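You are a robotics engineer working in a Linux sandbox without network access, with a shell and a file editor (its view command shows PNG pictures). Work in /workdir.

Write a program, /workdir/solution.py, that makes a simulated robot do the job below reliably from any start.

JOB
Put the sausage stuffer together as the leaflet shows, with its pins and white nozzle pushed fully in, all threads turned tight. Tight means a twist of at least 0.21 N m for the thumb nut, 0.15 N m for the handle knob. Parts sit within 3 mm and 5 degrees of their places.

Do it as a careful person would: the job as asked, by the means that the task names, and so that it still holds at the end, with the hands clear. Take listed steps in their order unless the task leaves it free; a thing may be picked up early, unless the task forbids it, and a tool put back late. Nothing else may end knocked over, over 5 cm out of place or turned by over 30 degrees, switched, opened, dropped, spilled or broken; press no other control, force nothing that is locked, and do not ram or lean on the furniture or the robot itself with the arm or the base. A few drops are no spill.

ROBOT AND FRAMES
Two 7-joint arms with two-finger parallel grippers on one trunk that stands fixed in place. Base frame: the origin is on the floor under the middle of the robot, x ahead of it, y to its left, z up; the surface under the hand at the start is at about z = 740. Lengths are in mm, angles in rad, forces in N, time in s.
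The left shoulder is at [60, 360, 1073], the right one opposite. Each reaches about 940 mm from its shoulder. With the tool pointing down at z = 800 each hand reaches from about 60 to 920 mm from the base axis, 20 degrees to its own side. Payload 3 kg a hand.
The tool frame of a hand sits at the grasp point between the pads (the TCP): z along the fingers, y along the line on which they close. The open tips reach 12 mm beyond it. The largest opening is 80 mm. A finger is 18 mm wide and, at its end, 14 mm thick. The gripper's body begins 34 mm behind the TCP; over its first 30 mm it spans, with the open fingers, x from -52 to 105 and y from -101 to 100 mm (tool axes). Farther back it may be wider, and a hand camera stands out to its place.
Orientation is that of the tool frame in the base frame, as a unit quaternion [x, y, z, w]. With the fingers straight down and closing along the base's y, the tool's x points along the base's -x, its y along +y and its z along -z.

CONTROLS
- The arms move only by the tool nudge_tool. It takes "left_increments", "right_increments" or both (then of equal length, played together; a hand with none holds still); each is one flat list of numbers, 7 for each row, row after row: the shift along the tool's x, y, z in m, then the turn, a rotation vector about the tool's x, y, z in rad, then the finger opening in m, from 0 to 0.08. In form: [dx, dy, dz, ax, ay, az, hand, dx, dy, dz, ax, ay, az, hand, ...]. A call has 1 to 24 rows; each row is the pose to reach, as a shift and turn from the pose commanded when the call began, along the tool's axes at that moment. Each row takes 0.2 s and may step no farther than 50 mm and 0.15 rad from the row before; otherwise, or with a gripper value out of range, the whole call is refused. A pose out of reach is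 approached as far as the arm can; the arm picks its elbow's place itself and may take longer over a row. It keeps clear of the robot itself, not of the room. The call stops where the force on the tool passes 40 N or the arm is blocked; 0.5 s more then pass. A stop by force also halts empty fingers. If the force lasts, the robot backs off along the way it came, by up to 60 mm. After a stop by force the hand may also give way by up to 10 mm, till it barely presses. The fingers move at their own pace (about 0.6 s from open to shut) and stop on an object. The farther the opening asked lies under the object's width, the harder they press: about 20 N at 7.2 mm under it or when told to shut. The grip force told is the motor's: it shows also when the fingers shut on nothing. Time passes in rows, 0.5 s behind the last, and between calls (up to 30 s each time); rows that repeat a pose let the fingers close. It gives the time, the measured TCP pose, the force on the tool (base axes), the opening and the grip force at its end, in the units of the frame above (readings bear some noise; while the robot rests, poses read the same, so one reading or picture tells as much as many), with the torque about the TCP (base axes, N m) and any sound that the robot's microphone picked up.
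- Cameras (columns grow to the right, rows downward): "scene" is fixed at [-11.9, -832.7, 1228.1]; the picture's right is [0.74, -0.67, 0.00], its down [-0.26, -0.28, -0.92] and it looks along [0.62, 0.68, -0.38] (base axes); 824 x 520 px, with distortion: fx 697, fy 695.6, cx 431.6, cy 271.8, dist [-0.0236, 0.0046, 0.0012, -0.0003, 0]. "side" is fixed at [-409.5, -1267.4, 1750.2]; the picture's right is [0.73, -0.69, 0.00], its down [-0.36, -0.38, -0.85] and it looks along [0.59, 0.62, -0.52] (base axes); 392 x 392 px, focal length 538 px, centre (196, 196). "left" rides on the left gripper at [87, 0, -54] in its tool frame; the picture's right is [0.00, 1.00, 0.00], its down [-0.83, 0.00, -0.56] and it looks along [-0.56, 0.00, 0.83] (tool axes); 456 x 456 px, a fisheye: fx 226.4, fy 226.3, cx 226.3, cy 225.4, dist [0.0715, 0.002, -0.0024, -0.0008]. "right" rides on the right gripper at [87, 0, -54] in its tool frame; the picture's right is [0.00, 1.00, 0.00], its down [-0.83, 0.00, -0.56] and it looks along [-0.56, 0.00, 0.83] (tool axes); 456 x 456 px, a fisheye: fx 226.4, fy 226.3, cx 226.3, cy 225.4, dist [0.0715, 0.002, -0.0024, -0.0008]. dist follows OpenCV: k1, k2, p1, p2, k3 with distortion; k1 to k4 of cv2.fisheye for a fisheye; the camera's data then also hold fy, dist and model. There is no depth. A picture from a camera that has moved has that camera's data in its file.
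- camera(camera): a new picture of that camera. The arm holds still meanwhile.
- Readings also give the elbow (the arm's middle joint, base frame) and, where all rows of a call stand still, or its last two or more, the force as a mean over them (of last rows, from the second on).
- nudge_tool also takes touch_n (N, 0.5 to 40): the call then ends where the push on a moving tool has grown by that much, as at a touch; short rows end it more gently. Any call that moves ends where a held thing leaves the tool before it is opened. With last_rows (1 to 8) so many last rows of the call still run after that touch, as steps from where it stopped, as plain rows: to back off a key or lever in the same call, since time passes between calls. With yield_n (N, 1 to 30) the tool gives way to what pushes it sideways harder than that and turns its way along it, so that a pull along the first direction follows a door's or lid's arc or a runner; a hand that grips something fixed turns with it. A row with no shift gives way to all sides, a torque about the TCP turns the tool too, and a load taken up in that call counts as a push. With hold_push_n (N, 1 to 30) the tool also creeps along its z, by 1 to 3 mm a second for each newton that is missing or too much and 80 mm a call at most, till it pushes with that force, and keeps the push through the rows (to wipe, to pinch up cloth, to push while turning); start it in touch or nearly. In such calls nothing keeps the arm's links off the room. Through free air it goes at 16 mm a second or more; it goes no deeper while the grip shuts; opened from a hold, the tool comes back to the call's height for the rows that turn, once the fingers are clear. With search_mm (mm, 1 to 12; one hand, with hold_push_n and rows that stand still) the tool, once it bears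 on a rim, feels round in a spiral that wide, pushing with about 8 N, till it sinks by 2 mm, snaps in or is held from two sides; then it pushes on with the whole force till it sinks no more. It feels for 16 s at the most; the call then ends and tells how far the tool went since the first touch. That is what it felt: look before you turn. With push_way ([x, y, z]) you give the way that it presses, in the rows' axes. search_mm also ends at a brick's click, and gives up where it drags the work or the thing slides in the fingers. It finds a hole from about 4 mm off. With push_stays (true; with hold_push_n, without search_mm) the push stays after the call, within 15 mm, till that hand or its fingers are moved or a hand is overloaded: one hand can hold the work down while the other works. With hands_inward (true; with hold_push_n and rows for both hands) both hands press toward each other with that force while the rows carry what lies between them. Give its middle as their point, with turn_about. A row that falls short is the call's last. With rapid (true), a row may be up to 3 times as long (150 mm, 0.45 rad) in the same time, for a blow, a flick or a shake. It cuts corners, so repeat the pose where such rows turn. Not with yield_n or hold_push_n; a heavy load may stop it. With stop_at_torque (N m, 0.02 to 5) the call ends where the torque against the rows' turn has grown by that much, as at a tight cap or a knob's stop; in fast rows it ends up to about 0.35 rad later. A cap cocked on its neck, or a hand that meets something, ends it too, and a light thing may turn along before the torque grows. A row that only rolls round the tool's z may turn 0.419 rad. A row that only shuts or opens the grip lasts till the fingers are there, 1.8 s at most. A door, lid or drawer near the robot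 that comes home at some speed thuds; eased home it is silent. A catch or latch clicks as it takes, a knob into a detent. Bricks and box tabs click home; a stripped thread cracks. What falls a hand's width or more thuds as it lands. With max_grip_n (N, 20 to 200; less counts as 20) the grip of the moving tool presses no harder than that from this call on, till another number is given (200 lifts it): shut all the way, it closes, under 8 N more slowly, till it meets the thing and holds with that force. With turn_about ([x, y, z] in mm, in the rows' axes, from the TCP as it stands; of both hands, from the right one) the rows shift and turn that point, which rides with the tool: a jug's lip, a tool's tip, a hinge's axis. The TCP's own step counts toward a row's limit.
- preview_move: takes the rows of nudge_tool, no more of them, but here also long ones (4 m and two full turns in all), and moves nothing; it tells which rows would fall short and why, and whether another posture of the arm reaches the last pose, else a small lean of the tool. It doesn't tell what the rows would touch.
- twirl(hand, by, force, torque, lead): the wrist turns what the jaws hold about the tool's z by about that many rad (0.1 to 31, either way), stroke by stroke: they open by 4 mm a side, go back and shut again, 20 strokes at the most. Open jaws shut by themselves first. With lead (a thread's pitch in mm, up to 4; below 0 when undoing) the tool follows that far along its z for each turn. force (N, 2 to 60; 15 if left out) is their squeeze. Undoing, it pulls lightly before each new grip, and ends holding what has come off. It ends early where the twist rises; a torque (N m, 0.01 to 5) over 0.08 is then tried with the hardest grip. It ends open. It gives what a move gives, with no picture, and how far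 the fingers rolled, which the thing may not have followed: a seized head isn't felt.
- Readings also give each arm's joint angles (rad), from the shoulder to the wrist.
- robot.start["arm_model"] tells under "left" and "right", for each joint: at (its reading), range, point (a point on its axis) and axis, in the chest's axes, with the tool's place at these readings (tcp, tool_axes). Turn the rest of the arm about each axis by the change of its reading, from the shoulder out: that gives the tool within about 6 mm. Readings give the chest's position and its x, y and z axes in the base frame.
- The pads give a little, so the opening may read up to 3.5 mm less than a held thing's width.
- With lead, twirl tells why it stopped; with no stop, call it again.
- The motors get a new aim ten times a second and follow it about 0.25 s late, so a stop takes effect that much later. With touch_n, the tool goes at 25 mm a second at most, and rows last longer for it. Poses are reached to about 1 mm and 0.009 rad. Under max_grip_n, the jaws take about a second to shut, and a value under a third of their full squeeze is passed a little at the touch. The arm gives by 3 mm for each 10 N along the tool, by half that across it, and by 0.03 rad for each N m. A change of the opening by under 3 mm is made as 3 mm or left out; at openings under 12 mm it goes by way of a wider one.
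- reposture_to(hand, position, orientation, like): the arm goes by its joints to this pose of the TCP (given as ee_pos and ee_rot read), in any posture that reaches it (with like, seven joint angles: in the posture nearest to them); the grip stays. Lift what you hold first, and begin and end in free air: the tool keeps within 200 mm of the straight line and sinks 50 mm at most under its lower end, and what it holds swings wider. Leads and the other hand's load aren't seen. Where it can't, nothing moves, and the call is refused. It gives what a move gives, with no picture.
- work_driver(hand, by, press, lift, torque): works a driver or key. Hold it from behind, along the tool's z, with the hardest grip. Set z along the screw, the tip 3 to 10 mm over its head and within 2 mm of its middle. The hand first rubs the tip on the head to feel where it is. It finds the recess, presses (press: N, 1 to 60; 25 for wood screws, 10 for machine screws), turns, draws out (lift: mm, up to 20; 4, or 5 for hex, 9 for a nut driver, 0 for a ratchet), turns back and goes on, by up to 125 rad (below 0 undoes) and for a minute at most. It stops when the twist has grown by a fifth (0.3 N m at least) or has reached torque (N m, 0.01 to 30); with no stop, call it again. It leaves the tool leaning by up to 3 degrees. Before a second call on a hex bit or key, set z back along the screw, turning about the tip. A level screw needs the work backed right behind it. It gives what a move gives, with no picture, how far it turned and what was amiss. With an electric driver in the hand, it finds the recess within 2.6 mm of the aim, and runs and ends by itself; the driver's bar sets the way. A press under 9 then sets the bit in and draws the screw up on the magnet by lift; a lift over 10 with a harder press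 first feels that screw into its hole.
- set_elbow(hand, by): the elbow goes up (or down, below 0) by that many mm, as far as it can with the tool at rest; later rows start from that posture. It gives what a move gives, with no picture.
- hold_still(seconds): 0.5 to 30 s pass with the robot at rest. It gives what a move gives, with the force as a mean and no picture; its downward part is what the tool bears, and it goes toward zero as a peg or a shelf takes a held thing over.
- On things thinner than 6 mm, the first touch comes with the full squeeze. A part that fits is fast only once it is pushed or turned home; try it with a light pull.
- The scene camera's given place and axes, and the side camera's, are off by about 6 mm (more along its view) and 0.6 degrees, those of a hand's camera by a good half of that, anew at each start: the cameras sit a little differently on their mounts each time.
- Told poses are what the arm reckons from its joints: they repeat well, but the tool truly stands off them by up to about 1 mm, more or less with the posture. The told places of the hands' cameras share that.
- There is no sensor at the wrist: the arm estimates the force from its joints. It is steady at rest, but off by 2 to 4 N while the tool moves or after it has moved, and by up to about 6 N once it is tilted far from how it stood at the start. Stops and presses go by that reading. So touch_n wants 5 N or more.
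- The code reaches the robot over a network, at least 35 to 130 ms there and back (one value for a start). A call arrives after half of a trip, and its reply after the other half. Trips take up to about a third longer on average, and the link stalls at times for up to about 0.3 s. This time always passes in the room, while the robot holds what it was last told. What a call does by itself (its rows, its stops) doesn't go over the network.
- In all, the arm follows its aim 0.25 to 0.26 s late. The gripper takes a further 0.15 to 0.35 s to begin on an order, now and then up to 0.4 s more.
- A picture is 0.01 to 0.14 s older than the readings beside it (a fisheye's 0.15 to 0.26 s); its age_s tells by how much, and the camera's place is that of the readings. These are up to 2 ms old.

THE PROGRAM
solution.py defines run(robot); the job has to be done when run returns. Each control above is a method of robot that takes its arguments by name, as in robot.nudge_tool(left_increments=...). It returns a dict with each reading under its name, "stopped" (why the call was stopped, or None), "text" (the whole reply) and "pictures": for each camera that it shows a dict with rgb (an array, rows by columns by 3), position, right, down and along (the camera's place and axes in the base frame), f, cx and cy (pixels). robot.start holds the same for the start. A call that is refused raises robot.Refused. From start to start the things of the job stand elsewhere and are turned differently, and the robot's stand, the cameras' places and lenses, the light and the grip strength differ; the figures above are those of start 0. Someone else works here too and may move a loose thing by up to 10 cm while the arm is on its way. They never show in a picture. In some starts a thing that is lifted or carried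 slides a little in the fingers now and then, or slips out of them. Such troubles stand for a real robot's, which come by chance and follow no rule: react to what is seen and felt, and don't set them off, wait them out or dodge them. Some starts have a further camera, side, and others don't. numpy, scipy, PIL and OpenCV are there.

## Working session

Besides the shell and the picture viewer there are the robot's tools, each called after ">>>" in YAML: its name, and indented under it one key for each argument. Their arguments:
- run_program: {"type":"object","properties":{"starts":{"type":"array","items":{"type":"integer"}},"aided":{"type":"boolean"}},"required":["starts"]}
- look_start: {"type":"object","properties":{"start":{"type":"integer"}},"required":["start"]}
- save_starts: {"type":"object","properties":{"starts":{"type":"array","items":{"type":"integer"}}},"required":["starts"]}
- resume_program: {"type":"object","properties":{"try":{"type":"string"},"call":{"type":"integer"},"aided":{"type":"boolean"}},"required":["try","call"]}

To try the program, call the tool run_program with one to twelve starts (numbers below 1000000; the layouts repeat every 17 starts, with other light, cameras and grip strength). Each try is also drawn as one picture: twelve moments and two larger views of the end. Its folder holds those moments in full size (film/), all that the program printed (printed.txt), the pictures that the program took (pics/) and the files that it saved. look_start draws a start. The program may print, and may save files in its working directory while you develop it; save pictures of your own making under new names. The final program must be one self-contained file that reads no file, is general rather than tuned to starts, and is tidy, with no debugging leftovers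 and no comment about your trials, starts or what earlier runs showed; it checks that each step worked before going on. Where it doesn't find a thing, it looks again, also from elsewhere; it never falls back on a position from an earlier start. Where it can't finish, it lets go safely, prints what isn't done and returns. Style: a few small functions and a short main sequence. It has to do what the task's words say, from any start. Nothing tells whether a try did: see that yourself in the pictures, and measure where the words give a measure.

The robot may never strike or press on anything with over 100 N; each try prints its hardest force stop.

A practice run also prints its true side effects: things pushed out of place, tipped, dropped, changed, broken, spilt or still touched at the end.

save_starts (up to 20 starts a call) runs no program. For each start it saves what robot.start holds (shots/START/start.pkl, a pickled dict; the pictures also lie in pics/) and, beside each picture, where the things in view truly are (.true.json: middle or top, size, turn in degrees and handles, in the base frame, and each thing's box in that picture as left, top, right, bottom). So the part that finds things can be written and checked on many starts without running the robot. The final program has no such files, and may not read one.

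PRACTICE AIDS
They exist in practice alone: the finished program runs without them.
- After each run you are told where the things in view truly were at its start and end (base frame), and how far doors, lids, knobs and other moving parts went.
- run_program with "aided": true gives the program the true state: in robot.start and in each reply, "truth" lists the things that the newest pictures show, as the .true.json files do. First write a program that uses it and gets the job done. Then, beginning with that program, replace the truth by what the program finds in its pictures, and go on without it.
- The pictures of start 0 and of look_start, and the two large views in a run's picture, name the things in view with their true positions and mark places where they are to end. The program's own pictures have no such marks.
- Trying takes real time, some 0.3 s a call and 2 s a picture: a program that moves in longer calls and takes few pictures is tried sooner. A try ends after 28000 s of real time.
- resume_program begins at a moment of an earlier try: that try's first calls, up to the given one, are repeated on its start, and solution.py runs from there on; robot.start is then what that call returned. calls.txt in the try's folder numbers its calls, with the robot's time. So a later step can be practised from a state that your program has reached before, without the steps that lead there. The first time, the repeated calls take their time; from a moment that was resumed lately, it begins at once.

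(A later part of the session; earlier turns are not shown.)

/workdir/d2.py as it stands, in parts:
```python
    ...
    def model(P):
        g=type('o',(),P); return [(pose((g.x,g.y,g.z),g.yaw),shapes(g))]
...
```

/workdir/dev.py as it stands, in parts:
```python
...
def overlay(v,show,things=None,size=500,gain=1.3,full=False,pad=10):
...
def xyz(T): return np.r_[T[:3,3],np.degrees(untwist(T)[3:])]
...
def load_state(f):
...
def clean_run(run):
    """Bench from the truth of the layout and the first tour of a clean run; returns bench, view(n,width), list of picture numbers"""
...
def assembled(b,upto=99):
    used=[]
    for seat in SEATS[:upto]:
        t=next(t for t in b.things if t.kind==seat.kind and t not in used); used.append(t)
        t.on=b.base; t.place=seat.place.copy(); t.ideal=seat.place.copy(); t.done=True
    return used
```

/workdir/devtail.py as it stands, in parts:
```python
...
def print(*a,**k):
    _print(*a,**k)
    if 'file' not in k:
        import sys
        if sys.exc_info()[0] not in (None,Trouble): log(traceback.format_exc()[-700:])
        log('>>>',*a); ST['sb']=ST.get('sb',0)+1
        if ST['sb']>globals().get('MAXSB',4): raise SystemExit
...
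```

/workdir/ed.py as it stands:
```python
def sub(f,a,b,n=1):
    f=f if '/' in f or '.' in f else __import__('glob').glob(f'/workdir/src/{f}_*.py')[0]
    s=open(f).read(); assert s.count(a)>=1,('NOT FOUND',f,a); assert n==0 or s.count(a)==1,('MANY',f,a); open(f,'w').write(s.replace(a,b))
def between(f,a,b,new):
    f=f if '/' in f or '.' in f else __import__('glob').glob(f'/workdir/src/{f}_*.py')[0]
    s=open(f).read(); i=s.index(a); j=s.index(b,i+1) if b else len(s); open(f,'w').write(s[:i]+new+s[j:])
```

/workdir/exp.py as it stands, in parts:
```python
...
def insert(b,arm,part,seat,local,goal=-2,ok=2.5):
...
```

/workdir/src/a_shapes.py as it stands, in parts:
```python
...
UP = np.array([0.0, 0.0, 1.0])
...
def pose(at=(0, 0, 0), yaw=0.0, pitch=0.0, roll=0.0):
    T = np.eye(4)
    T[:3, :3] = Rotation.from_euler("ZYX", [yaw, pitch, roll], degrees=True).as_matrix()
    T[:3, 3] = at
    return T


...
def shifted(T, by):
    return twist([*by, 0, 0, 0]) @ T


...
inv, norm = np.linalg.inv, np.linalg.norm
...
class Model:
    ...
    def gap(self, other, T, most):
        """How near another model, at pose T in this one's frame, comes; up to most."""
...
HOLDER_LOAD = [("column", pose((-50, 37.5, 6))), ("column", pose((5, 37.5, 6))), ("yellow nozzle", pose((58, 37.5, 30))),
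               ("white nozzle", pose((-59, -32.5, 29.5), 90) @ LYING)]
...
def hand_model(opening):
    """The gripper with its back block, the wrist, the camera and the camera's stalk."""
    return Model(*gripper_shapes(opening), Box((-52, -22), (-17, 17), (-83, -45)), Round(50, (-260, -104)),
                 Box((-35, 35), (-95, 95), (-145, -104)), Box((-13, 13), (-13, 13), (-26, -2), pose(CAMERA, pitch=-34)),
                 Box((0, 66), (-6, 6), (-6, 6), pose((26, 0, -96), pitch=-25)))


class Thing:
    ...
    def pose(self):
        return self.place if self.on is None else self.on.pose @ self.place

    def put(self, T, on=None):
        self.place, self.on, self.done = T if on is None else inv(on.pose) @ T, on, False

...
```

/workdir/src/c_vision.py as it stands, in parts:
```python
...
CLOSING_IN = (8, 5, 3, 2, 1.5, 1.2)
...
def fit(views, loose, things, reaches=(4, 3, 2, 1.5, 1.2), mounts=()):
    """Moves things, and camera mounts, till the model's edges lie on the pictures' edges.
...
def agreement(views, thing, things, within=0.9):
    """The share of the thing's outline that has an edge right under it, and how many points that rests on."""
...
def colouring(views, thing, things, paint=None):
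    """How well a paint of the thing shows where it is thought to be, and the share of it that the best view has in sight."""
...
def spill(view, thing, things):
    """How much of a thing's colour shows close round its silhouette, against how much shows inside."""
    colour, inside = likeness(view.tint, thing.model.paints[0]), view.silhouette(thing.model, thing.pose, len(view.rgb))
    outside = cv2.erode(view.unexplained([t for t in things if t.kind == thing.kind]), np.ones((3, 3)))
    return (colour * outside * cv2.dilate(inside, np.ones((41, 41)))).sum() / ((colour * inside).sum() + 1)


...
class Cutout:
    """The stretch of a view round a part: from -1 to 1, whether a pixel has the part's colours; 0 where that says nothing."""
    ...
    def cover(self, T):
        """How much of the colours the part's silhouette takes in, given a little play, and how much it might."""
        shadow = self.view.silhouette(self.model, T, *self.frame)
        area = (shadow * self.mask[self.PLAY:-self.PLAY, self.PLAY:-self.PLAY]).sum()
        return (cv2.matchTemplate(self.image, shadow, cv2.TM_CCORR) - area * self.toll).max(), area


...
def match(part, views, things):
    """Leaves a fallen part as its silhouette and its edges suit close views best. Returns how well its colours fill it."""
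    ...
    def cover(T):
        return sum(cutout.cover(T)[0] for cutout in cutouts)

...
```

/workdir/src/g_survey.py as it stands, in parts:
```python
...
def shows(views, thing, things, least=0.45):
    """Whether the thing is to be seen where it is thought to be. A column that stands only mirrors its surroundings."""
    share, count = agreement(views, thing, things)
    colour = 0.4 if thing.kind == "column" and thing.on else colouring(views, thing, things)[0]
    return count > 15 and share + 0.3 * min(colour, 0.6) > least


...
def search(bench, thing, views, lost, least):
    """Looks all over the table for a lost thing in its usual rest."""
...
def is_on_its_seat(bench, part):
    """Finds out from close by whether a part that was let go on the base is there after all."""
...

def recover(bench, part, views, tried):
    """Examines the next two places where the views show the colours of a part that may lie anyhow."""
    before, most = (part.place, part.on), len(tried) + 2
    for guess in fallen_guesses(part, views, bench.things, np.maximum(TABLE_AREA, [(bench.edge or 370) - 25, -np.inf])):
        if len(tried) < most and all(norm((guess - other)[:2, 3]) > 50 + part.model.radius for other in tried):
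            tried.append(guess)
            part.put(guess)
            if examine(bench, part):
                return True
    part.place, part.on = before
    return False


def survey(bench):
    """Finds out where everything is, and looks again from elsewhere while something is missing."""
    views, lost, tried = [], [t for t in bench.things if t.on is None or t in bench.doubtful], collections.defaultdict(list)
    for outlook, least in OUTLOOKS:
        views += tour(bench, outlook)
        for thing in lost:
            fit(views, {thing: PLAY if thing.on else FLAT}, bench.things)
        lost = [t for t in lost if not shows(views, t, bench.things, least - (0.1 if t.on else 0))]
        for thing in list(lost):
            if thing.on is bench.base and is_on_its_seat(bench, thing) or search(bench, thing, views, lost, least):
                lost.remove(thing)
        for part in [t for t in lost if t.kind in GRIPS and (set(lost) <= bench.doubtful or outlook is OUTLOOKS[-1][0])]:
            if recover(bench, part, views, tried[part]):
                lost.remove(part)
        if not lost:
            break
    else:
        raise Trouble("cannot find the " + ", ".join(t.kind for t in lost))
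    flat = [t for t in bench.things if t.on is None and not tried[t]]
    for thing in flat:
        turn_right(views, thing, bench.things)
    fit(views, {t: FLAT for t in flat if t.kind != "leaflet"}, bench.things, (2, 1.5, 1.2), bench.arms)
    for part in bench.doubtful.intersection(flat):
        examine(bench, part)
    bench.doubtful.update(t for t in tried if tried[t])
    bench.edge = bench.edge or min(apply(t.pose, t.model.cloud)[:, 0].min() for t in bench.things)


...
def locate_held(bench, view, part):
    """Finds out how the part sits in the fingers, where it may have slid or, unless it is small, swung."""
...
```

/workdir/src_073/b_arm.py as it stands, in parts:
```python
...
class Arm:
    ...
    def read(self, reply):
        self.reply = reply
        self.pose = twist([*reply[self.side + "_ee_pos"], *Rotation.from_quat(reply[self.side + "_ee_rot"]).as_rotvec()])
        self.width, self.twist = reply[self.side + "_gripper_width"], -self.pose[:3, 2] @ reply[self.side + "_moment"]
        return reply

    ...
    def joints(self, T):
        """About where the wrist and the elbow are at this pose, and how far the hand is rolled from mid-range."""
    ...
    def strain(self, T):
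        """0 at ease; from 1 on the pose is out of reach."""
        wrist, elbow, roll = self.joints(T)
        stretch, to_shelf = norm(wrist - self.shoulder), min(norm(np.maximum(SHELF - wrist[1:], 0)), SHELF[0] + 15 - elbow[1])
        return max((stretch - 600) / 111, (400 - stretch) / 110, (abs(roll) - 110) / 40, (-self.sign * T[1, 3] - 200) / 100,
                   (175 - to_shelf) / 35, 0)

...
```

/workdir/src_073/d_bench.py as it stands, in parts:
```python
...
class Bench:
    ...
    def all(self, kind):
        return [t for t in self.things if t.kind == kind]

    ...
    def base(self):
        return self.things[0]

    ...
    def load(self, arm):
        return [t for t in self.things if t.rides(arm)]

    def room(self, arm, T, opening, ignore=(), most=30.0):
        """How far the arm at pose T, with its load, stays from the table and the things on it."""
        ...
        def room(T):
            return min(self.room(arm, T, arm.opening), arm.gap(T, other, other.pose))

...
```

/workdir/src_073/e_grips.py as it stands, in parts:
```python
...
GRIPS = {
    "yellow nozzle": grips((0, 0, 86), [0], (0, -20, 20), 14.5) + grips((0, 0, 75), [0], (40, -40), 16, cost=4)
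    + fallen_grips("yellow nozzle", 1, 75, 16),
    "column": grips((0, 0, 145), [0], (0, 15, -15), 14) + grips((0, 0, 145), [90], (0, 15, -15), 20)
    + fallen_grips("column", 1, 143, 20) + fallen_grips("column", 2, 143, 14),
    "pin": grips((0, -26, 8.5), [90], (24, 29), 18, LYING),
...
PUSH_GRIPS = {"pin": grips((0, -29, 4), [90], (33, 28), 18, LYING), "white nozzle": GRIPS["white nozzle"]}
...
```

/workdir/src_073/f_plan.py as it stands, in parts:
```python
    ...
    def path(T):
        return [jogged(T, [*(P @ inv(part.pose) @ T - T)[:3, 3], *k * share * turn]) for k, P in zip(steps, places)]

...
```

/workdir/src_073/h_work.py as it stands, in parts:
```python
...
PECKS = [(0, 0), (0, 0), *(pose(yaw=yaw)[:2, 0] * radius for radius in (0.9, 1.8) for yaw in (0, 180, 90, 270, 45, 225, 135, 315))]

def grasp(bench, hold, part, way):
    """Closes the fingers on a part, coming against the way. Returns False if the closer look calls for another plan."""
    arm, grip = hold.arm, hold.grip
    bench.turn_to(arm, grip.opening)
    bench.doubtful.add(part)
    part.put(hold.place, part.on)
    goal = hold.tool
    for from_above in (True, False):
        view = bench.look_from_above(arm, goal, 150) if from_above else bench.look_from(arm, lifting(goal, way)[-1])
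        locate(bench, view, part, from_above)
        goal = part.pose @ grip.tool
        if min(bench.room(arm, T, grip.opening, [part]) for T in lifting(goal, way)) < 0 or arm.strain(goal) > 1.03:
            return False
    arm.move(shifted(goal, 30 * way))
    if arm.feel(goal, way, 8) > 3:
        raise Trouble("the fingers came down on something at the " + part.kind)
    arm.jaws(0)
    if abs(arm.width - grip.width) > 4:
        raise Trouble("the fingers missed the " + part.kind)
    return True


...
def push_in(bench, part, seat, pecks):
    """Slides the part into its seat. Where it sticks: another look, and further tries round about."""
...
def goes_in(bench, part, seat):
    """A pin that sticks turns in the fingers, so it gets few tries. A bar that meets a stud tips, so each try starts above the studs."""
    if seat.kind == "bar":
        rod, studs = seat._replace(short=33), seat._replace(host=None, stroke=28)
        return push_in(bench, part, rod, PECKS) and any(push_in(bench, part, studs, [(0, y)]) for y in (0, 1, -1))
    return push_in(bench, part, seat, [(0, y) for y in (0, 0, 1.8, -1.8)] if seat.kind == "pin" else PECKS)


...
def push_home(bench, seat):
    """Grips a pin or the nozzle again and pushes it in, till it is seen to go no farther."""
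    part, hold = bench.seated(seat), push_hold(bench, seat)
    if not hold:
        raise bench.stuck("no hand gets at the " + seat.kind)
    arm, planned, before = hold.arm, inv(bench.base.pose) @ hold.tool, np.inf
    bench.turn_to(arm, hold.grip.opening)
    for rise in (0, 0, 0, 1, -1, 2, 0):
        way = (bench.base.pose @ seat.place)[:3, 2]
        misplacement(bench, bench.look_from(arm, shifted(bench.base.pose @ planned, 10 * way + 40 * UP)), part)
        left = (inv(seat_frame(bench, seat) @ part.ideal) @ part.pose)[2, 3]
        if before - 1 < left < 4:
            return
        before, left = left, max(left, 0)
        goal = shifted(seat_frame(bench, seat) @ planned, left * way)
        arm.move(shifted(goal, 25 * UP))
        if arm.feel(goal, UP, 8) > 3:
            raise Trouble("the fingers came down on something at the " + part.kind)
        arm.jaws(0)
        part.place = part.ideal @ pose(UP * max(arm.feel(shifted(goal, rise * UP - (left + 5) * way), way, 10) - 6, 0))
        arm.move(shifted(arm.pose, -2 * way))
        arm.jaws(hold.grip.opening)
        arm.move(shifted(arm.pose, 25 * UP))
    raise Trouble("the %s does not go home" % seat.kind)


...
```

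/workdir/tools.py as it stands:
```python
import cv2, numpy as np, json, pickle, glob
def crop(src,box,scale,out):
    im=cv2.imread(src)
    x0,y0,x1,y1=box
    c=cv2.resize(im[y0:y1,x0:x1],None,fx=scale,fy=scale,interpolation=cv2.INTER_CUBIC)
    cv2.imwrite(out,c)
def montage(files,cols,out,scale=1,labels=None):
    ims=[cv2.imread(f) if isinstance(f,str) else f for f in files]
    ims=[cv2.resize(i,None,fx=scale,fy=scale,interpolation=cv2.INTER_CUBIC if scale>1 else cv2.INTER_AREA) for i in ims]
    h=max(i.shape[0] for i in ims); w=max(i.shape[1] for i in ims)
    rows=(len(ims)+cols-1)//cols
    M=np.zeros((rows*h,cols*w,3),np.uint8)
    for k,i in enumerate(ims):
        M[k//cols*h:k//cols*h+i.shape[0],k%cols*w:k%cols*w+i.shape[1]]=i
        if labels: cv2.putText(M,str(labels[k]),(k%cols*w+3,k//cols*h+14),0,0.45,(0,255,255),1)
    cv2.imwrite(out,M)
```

```bash
cd /workdir && cat > v/e3.py <<'EOF'
from ed import *
sub('h','''    for rise in (0, 0, 0, 1, -1, 2, 0):
''','''    for rise, within in zip((0, 0, 0, 1, -1, 2, 0), (4, 4, 4, 5, 6, 7, 8)):
''')
sub('h','if before - 1 < left < 4:','if before - 1 < left < within:')
sub('h','''"""Grips a pin or the nozzle again and pushes it in, till it is seen to go no farther."""''',
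'''"""Grips a pin or the nozzle again and pushes it in, till it is seen to go no farther. The more pushes it has
    withstood, the more of what seems to be left is put down to the barrel's play."""''')
sub('h','''    """A pin that sticks turns in the fingers, so it gets few tries. A bar that meets a stud tips, so each try starts above the studs."""''',
'''    """A pin or a barrel that sticks turns in the fingers, so it gets few tries. A bar that meets a stud tips, so each
    try starts above the studs."""''')
sub('h','''    return push_in(bench, part, seat, [(0, y) for y in (0, 0, 1.8, -1.8)] if seat.kind == "pin" else PECKS)''',
'''    few = {"pin": [(0, y) for y in (0, 0, 1.8, -1.8)], "barrel": [(x, 0) for x in (0, 0, 1.8, -1.8)]}
    return push_in(bench, part, seat, few.get(seat.kind, PECKS))''')
sub('g','''def recover(bench, part, views, tried):''','''def is_in_the_holder(bench, part, views):
    """Finds out whether a part has slid back into a free place of the holder."""
    holder, before = *bench.all("holder"), (part.place, part.on)
    for kind, place in HOLDER_LOAD:
        if kind == part.kind and not any(t.on is holder and norm(t.place - place) < 10 for t in bench.things):
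            part.place, part.on = place, holder
            if shows(views, part, bench.things, 0.6):
                return True
    part.place, part.on = before
    return False


def recover(bench, part, views, tried):''')
sub('g','''            if thing.on is bench.base and is_on_its_seat(bench, thing) or search(bench, thing, views, lost, least):
''','''            is_at_hand = is_on_its_seat(bench, thing) if thing.on is bench.base else is_in_the_holder(bench, thing, views)
            if is_at_hand or search(bench, thing, views, lost, least):
''')
EOF
PYTHONPATH=. python v/e3.py; cat > v/a9.py <<'EOF'
import sys; sys.path.insert(0,'/workdir')
exec(open('/workdir/dev.py').read())
b,view,N=clean_run('073_start88')
print([(n,int(view(n).tool[2,3])) for n in N[8:45]])
i=[k for k in range(8,60) if all(abs(view(n).tool[2,3]-1075)<4 for n in N[k:k+8])][0]; V=[view(n) for n in N[i:i+8]]
for VV in (b.tour,V):
    for t in b.things:
        if t.on: print(t.kind,t.place[:3,3],agreement(VV,t,b.things),colouring(VV,t,b.things),shows(VV,t,b.things,.6))
ims=[overlay(view(n),[],b.things,full=True,size=400) for n in N[i-4:i]+N[i+8:i+20]]
montage(ims,4,'v/o.png',labels=N[i-4:i]+N[i+8:i+20])
EOF
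export OMP_NUM_THREADS=1; python v/a9.py; cat /tmp/bash_jobs.1000/8f1d7be98e67/stdout
```

```text
[(38, 906), (42, 806), (51, 806), (64, 919), (78, 1075), (81, 1073), (85, 1075), (88, 1073), (93, 1075), (96, 1074), (100, 1075), (103, 1075), (107, 1005), (110, 906), (118, 942), (122, 879), (125, 872), (134, 886), (141, 1041), (145, 941), (154, 1012), (157, 952), (160, 945), (169, 941), (175, 1041), (178, 941), (186, 940), (191, 1074), (194, 1074), (198, 1074), (201, 1075), (205, 1074), (208, 1074), (212, 1074), (215, 1074), (220, 1063), (224, 1063)]
column [-50.   37.5   6. ] (np.float64(0.5808605663013858), 567) (np.float64(0.08175704528645521), 1.0) True
column [ 5.  37.5  6. ] (np.float64(0.5628748276410265), 616) (np.float64(0.08605818566933764), 1.0) True
yellow nozzle [58.  37.5 30. ] (np.float64(0.5713133041111212), 690) (np.float64(0.8380824678080558), 1.0) True
white nozzle [-59.  -32.5  29.5] (np.float64(0.6424548804318858), 649) (np.float64(0.7431441593472067), 1.0) True
column [-50.   37.5   6. ] (np.float64(0.5994368545024321), 560) (np.float64(0.08348450591460115), 1.0) True
column [ 5.  37.5  6. ] (np.float64(0.5537783750525419), 605) (np.float64(0.08752067100559026), 1.0) True
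yellow nozzle [58.  37.5 30. ] (np.float64(0.5678078816134774), 690) (np.float64(0.8401784207507336), 1.0) True
white nozzle [-59.  -32.5  29.5] (np.float64(0.6170305045346832), 649) (np.float64(0.7456046806122124), 1.0) True
1 063_start1:172 knob 90.0 [array([0.  , 0.  , 0.  , 0.06, 4.05]), array([ 90.  , 161.25,  -0.34,   0.36,   3.14])]
2 063_start1:200 knob 90.0 [array([0.  , 0.  , 0.  , 0.07, 3.2 ]), array([180.  , -90.  ,  -0.  ,   0.2 ,   5.16])]
38 065_start49:1280 nut 90.0 [array([90.  ,  4.35,  0.71,  0.36,  3.47]), array([90.  , 45.87,  0.7 ,  0.36,  3.49])]
60 072_start78:671 nut 24.0 [array([104.6 , -95.52,   0.83,   0.25,  10.66]), array([101.59, -95.96,   0.83,   0.27,  11.33])]
61 072_start78:715 nut 24.0 [array([ 47.76, -45.45,   0.8 ,   0.26,  11.3 ]), array([103.27, -95.22,   0.82,   0.29,  11.52])]
68 90:843 nut 90 [array([ 90.  , -12.94,   0.75,   0.36,   3.41]), array([ 90.  , 172.69,   0.77,   0.34,   3.03])]
time 5.0095750677342314
```

View /workdir/v/o.png

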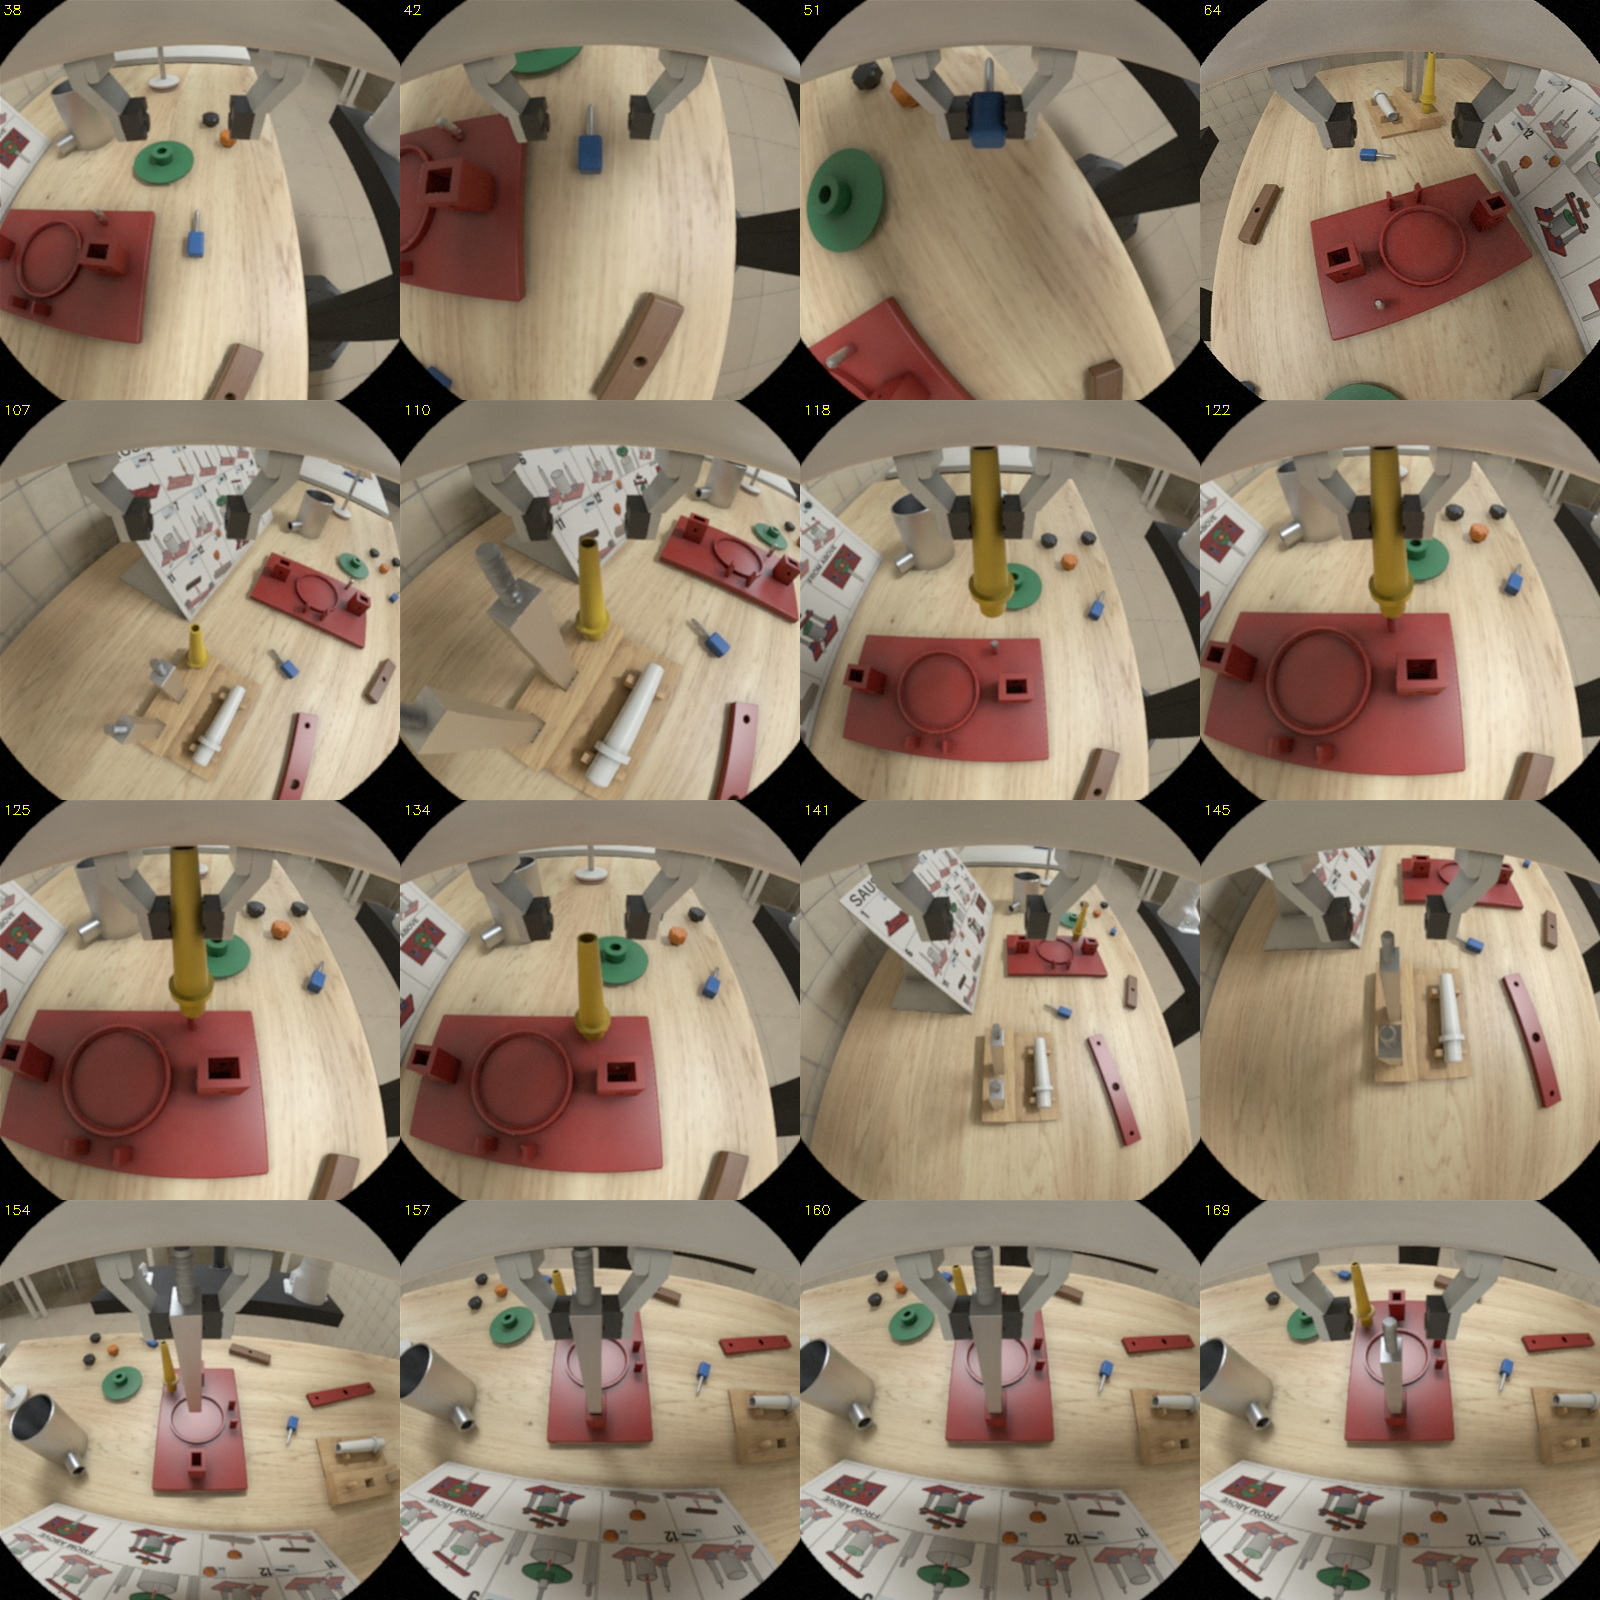

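```bash
cd /workdir && cat > v/a9.py <<'EOF'
import sys; sys.path.insert(0,'/workdir')
exec(open('/workdir/dev.py').read())
b,view,N=clean_run('073_start88'); i=N.index(191); V=[view(n) for n in N[i:i+8]]
for t in b.things:
    if t.on: print(t.kind,t.place[:3,3],agreement(V,t,b.things),colouring(V,t,b.things),shows(V,t,b.things,.6))
c1,c2=b.all('column'); y=b.all('yellow nozzle')[0]
for t in (c1,c2,y): t.put(shifted(t.pose,-1000*UP))
print(is_in_the_holder(b,y,V),is_in_the_holder(b,c1,V),c1.place[:3,3],is_in_the_holder(b,c2,V))
EOF
export OMP_NUM_THREADS=1; python v/a9.py; cat /tmp/bash_jobs.1000/8f1d7be98e67/stdout | tail -8
```

```text
column [-50.   37.5   6. ] (np.float64(0.599767856182145), 534) (np.float64(0.08477654159469132), 1.0) True
column [ 5.  37.5  6. ] (np.float64(0.1986234586633258), 615) (np.float64(0.004072507260487291), 1.0) False
yellow nozzle [58.  37.5 30. ] (np.float64(0.25467513446786394), 703) (np.float64(0.054063265284024914), 1.0) False
white nozzle [-59.  -32.5  29.5] (np.float64(0.5413229916645339), 646) (np.float64(0.7458356102432676), 1.0) True
False True [-50.   37.5   6. ] False
1 063_start1:172 knob 90.0 [array([0.  , 0.  , 0.  , 0.06, 4.05]), array([ 90.  , 161.25,  -0.34,   0.36,   3.14])]
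2 063_start1:200 knob 90.0 [array([0.  , 0.  , 0.  , 0.07, 3.2 ]), array([180.  , -90.  ,  -0.  ,   0.2 ,   5.16])]
38 065_start49:1280 nut 90.0 [array([90.  ,  4.35,  0.71,  0.36,  3.47]), array([90.  , 45.87,  0.7 ,  0.36,  3.49])]
60 072_start78:671 nut 24.0 [array([104.6 , -95.52,   0.83,   0.25,  10.66]), array([101.59, -95.96,   0.83,   0.27,  11.33])]
61 072_start78:715 nut 24.0 [array([ 47.76, -45.45,   0.8 ,   0.26,  11.3 ]), array([103.27, -95.22,   0.82,   0.29,  11.52])]
68 90:843 nut 90 [array([ 90.  , -12.94,   0.75,   0.36,   3.41]), array([ 90.  , 172.69,   0.77,   0.34,   3.03])]
time 5.0095750677342314
```

```bash
cd /workdir && sed -i 's/if shows(views, part, bench.things, 0.6):/if shows(views, part, bench.things, 0.52):/' src/g_survey.py && cat > v/a10.py <<'EOF'
import sys; sys.path.insert(0,'/workdir')
exec(open('/workdir/dev.py').read())
import re
def stats(b,v,t):
    c=Cutout(v,t,b.things); cov,area=c.cover(t.pose)
    return spill(v,t,b.things),agreement([v],t,b.things)[0],cov/area
b,view,N=clean_run('073_start90'); U=assembled(b,11); nut=[t for t in b.all('nut') if t not in U][0]
for n in (867,870,873):
    v=view(n,31); nut.on=v.arm; nut.gripped=nut.place=inv(GRIPS['nut'][0].tool); locate_held(b,v,nut); print(n,np.round(stats(b,v,nut),2))
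R=[]
for d in sorted(glob.glob('/workdir/runs/07[02]_*')):
    kind=None;k=0
    for l in open(d+'/log.txt'):
        m=re.match(r'\d+ PLAN (.*?) (SEAT|to)',l)
        if m: kind=m.group(1),m.group(2);k=0
        m=re.match(r'(\d+)   held.*agr ([\d.]+)/(\d+) col ([\d.]+)',l)
        if m and kind and kind[0] in('nut','knob') and kind[1]=='SEAT' and k<2:
            k+=1; b=load_state(f'{d}/h{m[1]}.pkl'); t=b.load(b.view.arm)[0]; t.gripped=t.place; locate_held(b,b.view,t); R.append((kind[0],d.split('/')[-1]+':'+m[1],*stats(b,b.view,t)))
for kind in('nut','knob'):
    A=np.array([r[2:] for r in R if r[0]==kind]); print(kind,len(A)); print(np.percentile(A,[0,5,50,95,100],axis=0))
    print(sorted([(round(r[2],2),r[1]) for r in R if r[0]==kind])[-5:])
EOF
export OMP_NUM_THREADS=1; time python v/a10.py;  cat /tmp/bash_jobs.1000/8f1d7be98e67/stdout | tail -n +8
```

```text
867 [0.02 0.34 0.55]
870 [0.08 0.34 0.6 ]
873 [0.09 0.36 0.62]
nut 98
[[ 0.    0.26 -0.  ]
 [ 0.01  0.34  0.79]
 [ 0.05  0.43  0.86]
 [ 0.12  0.51  0.92]
 [ 0.43  0.55   nan]]
[(np.float32(0.13), '072_start79:503'), (np.float32(0.13), '072_start82:682'), (np.float32(0.15), '072_start76:588'), (np.float32(0.25), '070_start70:596'), (np.float32(0.43), '070_start70:593')]
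knob 46
[[0.   0.31 0.57]
 [0.   0.4  0.69]
 [0.   0.53 0.8 ]
 [0.01 0.59 0.86]
 [0.02 0.61 0.87]]
[(np.float32(0.01), '072_start80:873'), (np.float32(0.01), '072_start83:691'), (np.float32(0.01), '072_start83:694'), (np.float32(0.01), '072_start84:897'), (np.float32(0.02), '070_start73:875')]
/workdir/v/a10.py:6: RuntimeWarning: divide by zero encountered in scalar divide
  return spill(v,t,b.things),agreement([v],t,b.things)[0],cov/area
numpy/lib/_function_base_impl.py:4671: RuntimeWarning: invalid value encountered in subtract
  diff_b_a = subtract(b, a)

real	1m30.893s
user	0m54.794s
sys	0m0.202s
```

```bash
cd /workdir && python - <<'EOF'
import glob,re,collections
D=collections.defaultdict(collections.Counter)
for f in glob.glob('/workdir/runs/07[02]_*/log.txt')+glob.glob('/workdir/runs/06[57]_*/log.txt'):
    kind=None; n=None
    for l in open(f):
        m=re.match(r'\d+ PLAN (.*?) (SEAT|to)',l)
        if m: kind=m.group(1) if m.group(2)=='SEAT' else None; n=None
        if kind and '  held' in l and n is None: n=0
        if kind and n is not None and 'feel left' in l: n+=1
        if kind and n and ('TRUE' in l or '>>>' in l):
            D[kind][n if 'TRUE' in l else -n]+=1
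            if n>4 and kind in('nut','knob'): print(f,l[:100])
            kind=None
for k,v in D.items(): print(k,sorted(v.items()))
EOF
cat /tmp/bash_jobs.1000/8f1d7be98e67/stdout | tail -n +8
```

```text
/workdir/runs/072_start78/log.txt 621   TRUE nut [ 91.4   1.4 197.0] y-89 t24 z179.0; nut [-87.7  -0.7 189.0] y0 t0 z178.0;

/workdir/runs/072_start78/log.txt 877 >>> Setback: the nut does not go in

/workdir/runs/072_start78/log.txt 1036   TRUE nut [ 87.6  -0.1 196.0] y162 t0 z185.0; nut [-87.7  -0.7 189.0] y0 t0 z178.0;

/workdir/runs/070_start66/log.txt 676   TRUE nut [-88.1   0.3 189.0] y128 t0 z178.0; nut [ 87.7   0.9 196.0] y99 t0 z185.0;

/workdir/runs/070_start68/log.txt 1044   TRUE nut [-88.0   1.0 189.0] y-24 t0 z178.0; nut [ 87.0   0.0 196.0] y52 t0 z185.0;

/workdir/runs/067_start60/log.txt 698   TRUE nut [ 85.6  -0.7 196.0] y-86 t1 z185.0; nut [-89.0   0.6 189.0] y-90 t0 z178.0;

/workdir/runs/067_start53/log.txt 1188   TRUE nut [-89.0  -0.3 189.0] y-136 t0 z178.0; nut [ 85.5  -0.4 196.0] y-21 t1 z185.0;

yellow nozzle [(1, 47)]
column [(1, 68), (2, 18), (3, 1), (4, 4), (6, 3)]
pin [(-18, 3), (-13, 1), (-4, 1), (-3, 1), (-1, 1), (1, 81), (2, 5), (3, 3), (4, 1), (13, 1), (15, 2), (17, 1)]
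barrel [(-18, 1), (1, 41), (2, 2), (3, 1), (4, 1)]
white nozzle [(1, 45)]
plunger [(1, 44)]
cover [(1, 41), (2, 3)]
bar [(-19, 2), (2, 40), (3, 3)]
nut [(-18, 1), (1, 58), (2, 8), (4, 12), (5, 2), (8, 2), (12, 1), (16, 1)]
handle [(-18, 5), (1, 32), (2, 4), (3, 3), (11, 1)]
knob [(1, 30), (2, 5), (3, 1), (4, 4)]
```

```bash
cd /workdir && cat > v/e4.py <<'EOF'
from ed import *
sub('h','''    few = {"pin": [(0, y) for y in (0, 0, 1.8, -1.8)], "barrel": [(x, 0) for x in (0, 0, 1.8, -1.8)]}
    return push_in(bench, part, seat, few.get(seat.kind, PECKS))''','''    return push_in(bench, part, seat, FEWER_PECKS.get(seat.kind, PECKS))''')
sub('h','''

def grasp(''','''# A pin or a barrel that sticks turns in the fingers, and a nut may slip down beside its thread.
FEWER_PECKS = {"pin": [(0, y) for y in (0, 0, 1.8, -1.8)], "barrel": [(x, 0) for x in (0, 0, 1.8, -1.8)],
               "nut": PECKS[:10], "knob": PECKS[:10]}


def grasp(''')
sub('h','''    """A pin or a barrel that sticks turns in the fingers, so it gets few tries. A bar that meets a stud tips, so each
    try starts above the studs."""''','''    """A bar that meets a stud tips, so each try starts above the studs."""''')
EOF
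PYTHONPATH=. python v/e4.py; sed -n 1,14p src/h_work.py; cat > v/a11.py <<'EOF'
import sys; sys.path.insert(0,'/workdir')
exec(open('/workdir/dev.py').read())
b,view,N=clean_run('073_start87')
print([(t.kind,xyz(t.pose)[[0,1,5]]) for t in b.all('pin')],xyz(b.base.pose))
for n in N[8:110]:
    v=view(n); T=inv(b.base.pose)@v.tool
    if abs(v.tool[2,3]-1075)>3: print(n,v.arm.side,v.tool[:3,3].round(),xyz(T)[:3].round(), 'tilt %.0f'%np.degrees(np.arccos(-T[2,2])))
EOF
export OMP_NUM_THREADS=1; python v/a11.py | head -70; cat /tmp/bash_jobs.1000/8f1d7be98e67/stdout | tail -n +8
```

```text
# ---------------------------------------------------------------- handling the parts

TWIST_DOUBT = 0.18  # N m by which the reading of a twist may be too high
PECKS = [(0, 0), (0, 0), *(pose(yaw=yaw)[:2, 0] * radius for radius in (0.9, 1.8) for yaw in (0, 180, 90, 270, 45, 225, 135, 315))]
# A pin or a barrel that sticks turns in the fingers, and a nut may slip down beside its thread.
FEWER_PECKS = {"pin": [(0, y) for y in (0, 0, 1.8, -1.8)], "barrel": [(x, 0) for x in (0, 0, 1.8, -1.8)],
               "nut": PECKS[:10], "knob": PECKS[:10]}


def grasp(bench, hold, part, way):
    """Closes the fingers on a part, coming against the way. Returns False if the closer look calls for another plan."""
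    arm, grip = hold.arm, hold.grip
[('pin', array([ 435.02, -144.13,   90.44])), ('pin', array([ 446.83, -288.26,  -73.69]))] [ 623.78 -170.79  740.      0.      0.    125.33]
39 right [ 617. -149.  919.] [ 22.  -7. 179.] tilt 0
86 right [ 601. -118.  919.] [ 56. -12. 179.] tilt 0
131 left [463. 100. 902.] [314. -25. 162.] tilt 0
134 left [463.  99. 803.] [313. -25.  63.] tilt 0
142 left [538. 269. 804.] [ 408. -184.   64.] tilt 0
153 right [583. -98. 920.] [ 83.  -9. 180.] tilt 0
193 left [ 651.   82. 1007.] [ 191. -168.  267.] tilt 0
196 left [652.  82. 906.] [ 189. -169.  166.] tilt 0
204 left [493. -63. 942.] [163.  45. 202.] tilt 0
207 left [492. -66. 880.] [161.  47. 140.] tilt 2
210 left [492. -66. 873.] [162.  47. 133.] tilt 2
218 left [492. -67. 886.] [161.  47. 146.] tilt 2
222 left [ 715.  169. 1040.] [ 224. -270.  300.] tilt 0
225 left [715. 168. 941.] [ 224. -270.  201.] tilt 15
234 left [ 624. -163. 1014.] [  7.  -5. 274.] tilt 0
237 left [ 623. -162.  952.] [  8.  -4. 212.] tilt 14
240 left [ 623. -161.  946.] [  9.  -5. 206.] tilt 14
248 left [ 622. -162.  946.] [  8.  -4. 206.] tilt 15
252 left [ 682.  124. 1041.] [ 206. -218.  301.] tilt 0
255 left [682. 123. 941.] [ 206. -217.  201.] tilt 0
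262 left [ 522.  -17. 1013.] [184.  -5. 273.] tilt 0
265 left [522. -19. 952.] [183.  -5. 212.] tilt 1
269 left [522. -19. 946.] [183.  -5. 206.] tilt 1
275 left [523. -19. 939.] [182.  -5. 199.] tilt 1
284 left [522. -19. 945.] [183.  -4. 205.] tilt 1
288 left [ 449. -137.  905.] [129. 123. 165.] tilt 0
291 left [ 448. -137.  804.] [129. 124.  64.] tilt 0
299 left [466.  99. 804.] [312. -27.  64.] tilt 0
309 right [458. 102. 907.] [318. -22. 167.] tilt 0
312 right [456. 101. 806.] [319. -20.  66.] tilt 24
322 right [ 691. -114.  879.] [  7. -88. 139.] tilt 0
325 right [ 692. -114.  790.] [  7. -89.  50.] tilt 24
329 right [ 686. -118.  789.] [  7. -81.  49.] tilt 24
337 right [ 688. -117.  789.] [  7. -83.  49.] tilt 24
344 right [ 668. -132.  826.] [  6. -59.  86.] tilt 33
354 right [ 666. -132.  825.] [  8. -57.  85.] tilt 33
364 right [ 666. -132.  826.] [  7. -57.  86.] tilt 33
371 left [ 446. -289.  905.] [  6. 214. 165.] tilt 0
374 left [ 445. -289.  805.] [  6. 214.  65.] tilt 0
384 left [781. 299. 805.] [ 292. -400.   65.] tilt 0
391 left [757. 298. 907.] [ 306. -380.  167.] tilt 0
394 left [755. 301. 807.] [ 309. -380.   67.] tilt 24
403 left [589.  29. 910.] [183. -87. 170.] tilt 0
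406 left [587.  28. 790.] [184. -85.  50.] tilt 24
409 left [582.  25. 789.] [184. -80.  49.] tilt 24
417 left [583.  25. 789.] [183. -80.  49.] tilt 24
424 left [563.  10. 824.] [182. -55.  84.] tilt 28
460 left [562.  10. 825.] [183. -54.  85.] tilt 28
497 left [562.  10. 826.] [184. -54.  86.] tilt 28
534 left [560.  11. 825.] [185. -53.  85.] tilt 28
```

```bash
cd /workdir && cat > v/a11.py <<'EOF'
import sys; sys.path.insert(0,'/workdir')
exec(open('/workdir/dev.py').read())
b,view,N=clean_run('073_start87')
for n in N[8:150]:
    v=view(n); T=inv(b.base.pose)@v.tool
    if 420<n<640 and abs(v.tool[2,3]-1075)>3: print(n,v.arm.side,v.tool[:3,3].round(),xyz(T)[:3].round(), 'tilt %.0f'%np.degrees(np.arccos(-T[2,2])))
U=assembled(b,5); b.base.place=b.base.place@pose((95,-4,0))
v=view(424,42); fit([v],{b.base:(10,10,0,0,0,4)},b.things,(20,12)+CLOSING_IN); print(xyz(b.base.pose))
pin=U[4]; 
for g in PUSH_GRIPS['pin']:
    T=pin.pose@pose(7*UP)@g.tool; a=b.arms[1]
    print([(t.kind,round(t.model.gap(hand_model(42),inv(t.pose)@T,30),1)) for t in b.things if t.model.gap(hand_model(42),inv(t.pose)@T,30)<30],a.strain(T),b.room(a,T,42,[pin]),a.joints(T))
    T=pin.pose@pose(0*UP)@g.tool; print([(t.kind,round(t.model.gap(hand_model(42),inv(t.pose)@T,30),1)) for t in b.things if t.model.gap(hand_model(42),inv(t.pose)@T,30)<30])
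montage([overlay(view(n,42),U+[b.base],b.things,full=True,size=700) for n in (417,424)],2,'v/o.png')
EOF
export OMP_NUM_THREADS=1; python v/a11.py | head -70; sed -n 395,420p runs/073_start87/calls.txt | tr '\n' ';'; cat /tmp/bash_jobs.1000/8f1d7be98e67/stdout | tail -n +8
```

```text
424 left [563.  10. 824.] [182. -55.  84.] tilt 28
460 left [562.  10. 825.] [183. -54.  85.] tilt 28
497 left [562.  10. 826.] [184. -54.  86.] tilt 28
534 left [560.  11. 825.] [185. -53.  85.] tilt 28
569 left [562.  10. 825.] [184. -54.  85.] tilt 28
580 left [563.  11. 826.] [183. -55.  86.] tilt 28
590 left [562.  11. 825.] [184. -55.  85.] tilt 28
597 right [ 480. -512.  978.] [-195.  315.  238.] tilt 0
600 right [ 475. -509.  878.] [-190.  317.  138.] tilt 0
609 right [608. -66. 937.] [ 95. -48. 197.] tilt 0
612 right [605. -64. 875.] [ 98. -47. 135.] tilt 1
615 right [605. -64. 868.] [ 98. -46. 128.] tilt 0
621 right [604. -63. 852.] [ 99. -46. 112.] tilt 1
633 right [605. -63. 849.] [ 99. -47. 109.] tilt 1
395 648.1 s nudge_tool;396 649.3 s hold_still;397 649.4 s camera;398 651.7 s nudge_tool;399 654.1 s reposture_to;400 655.8 s nudge_tool;401 657.0 s hold_still;402 657.1 s camera;403 659.0 s nudge_tool;404 660.2 s hold_still;405 660.3 s camera;406 662.0 s nudge_tool;407 663.2 s hold_still;408 663.3 s camera;409 665.2 s nudge_tool;410 666.4 s hold_still;411 666.5 s camera;412 675.4 s nudge_tool;413 678.8 s nudge_tool;414 680.0 s hold_still;415 680.0 s camera;416 681.2 s nudge_tool;417 683.5 s nudge_tool;418 684.5 s nudge_tool;419 689.1 s nudge_tool;420 692.6 s nudge_tool;Traceback (most recent call last):
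  File "/workdir/v/a11.py", line 7, in <module>
    U=assembled(b,5); b.base.place=b.base.place@pose((95,-4,0))
  File "<string>", line 90, in assembled
StopIteration
```

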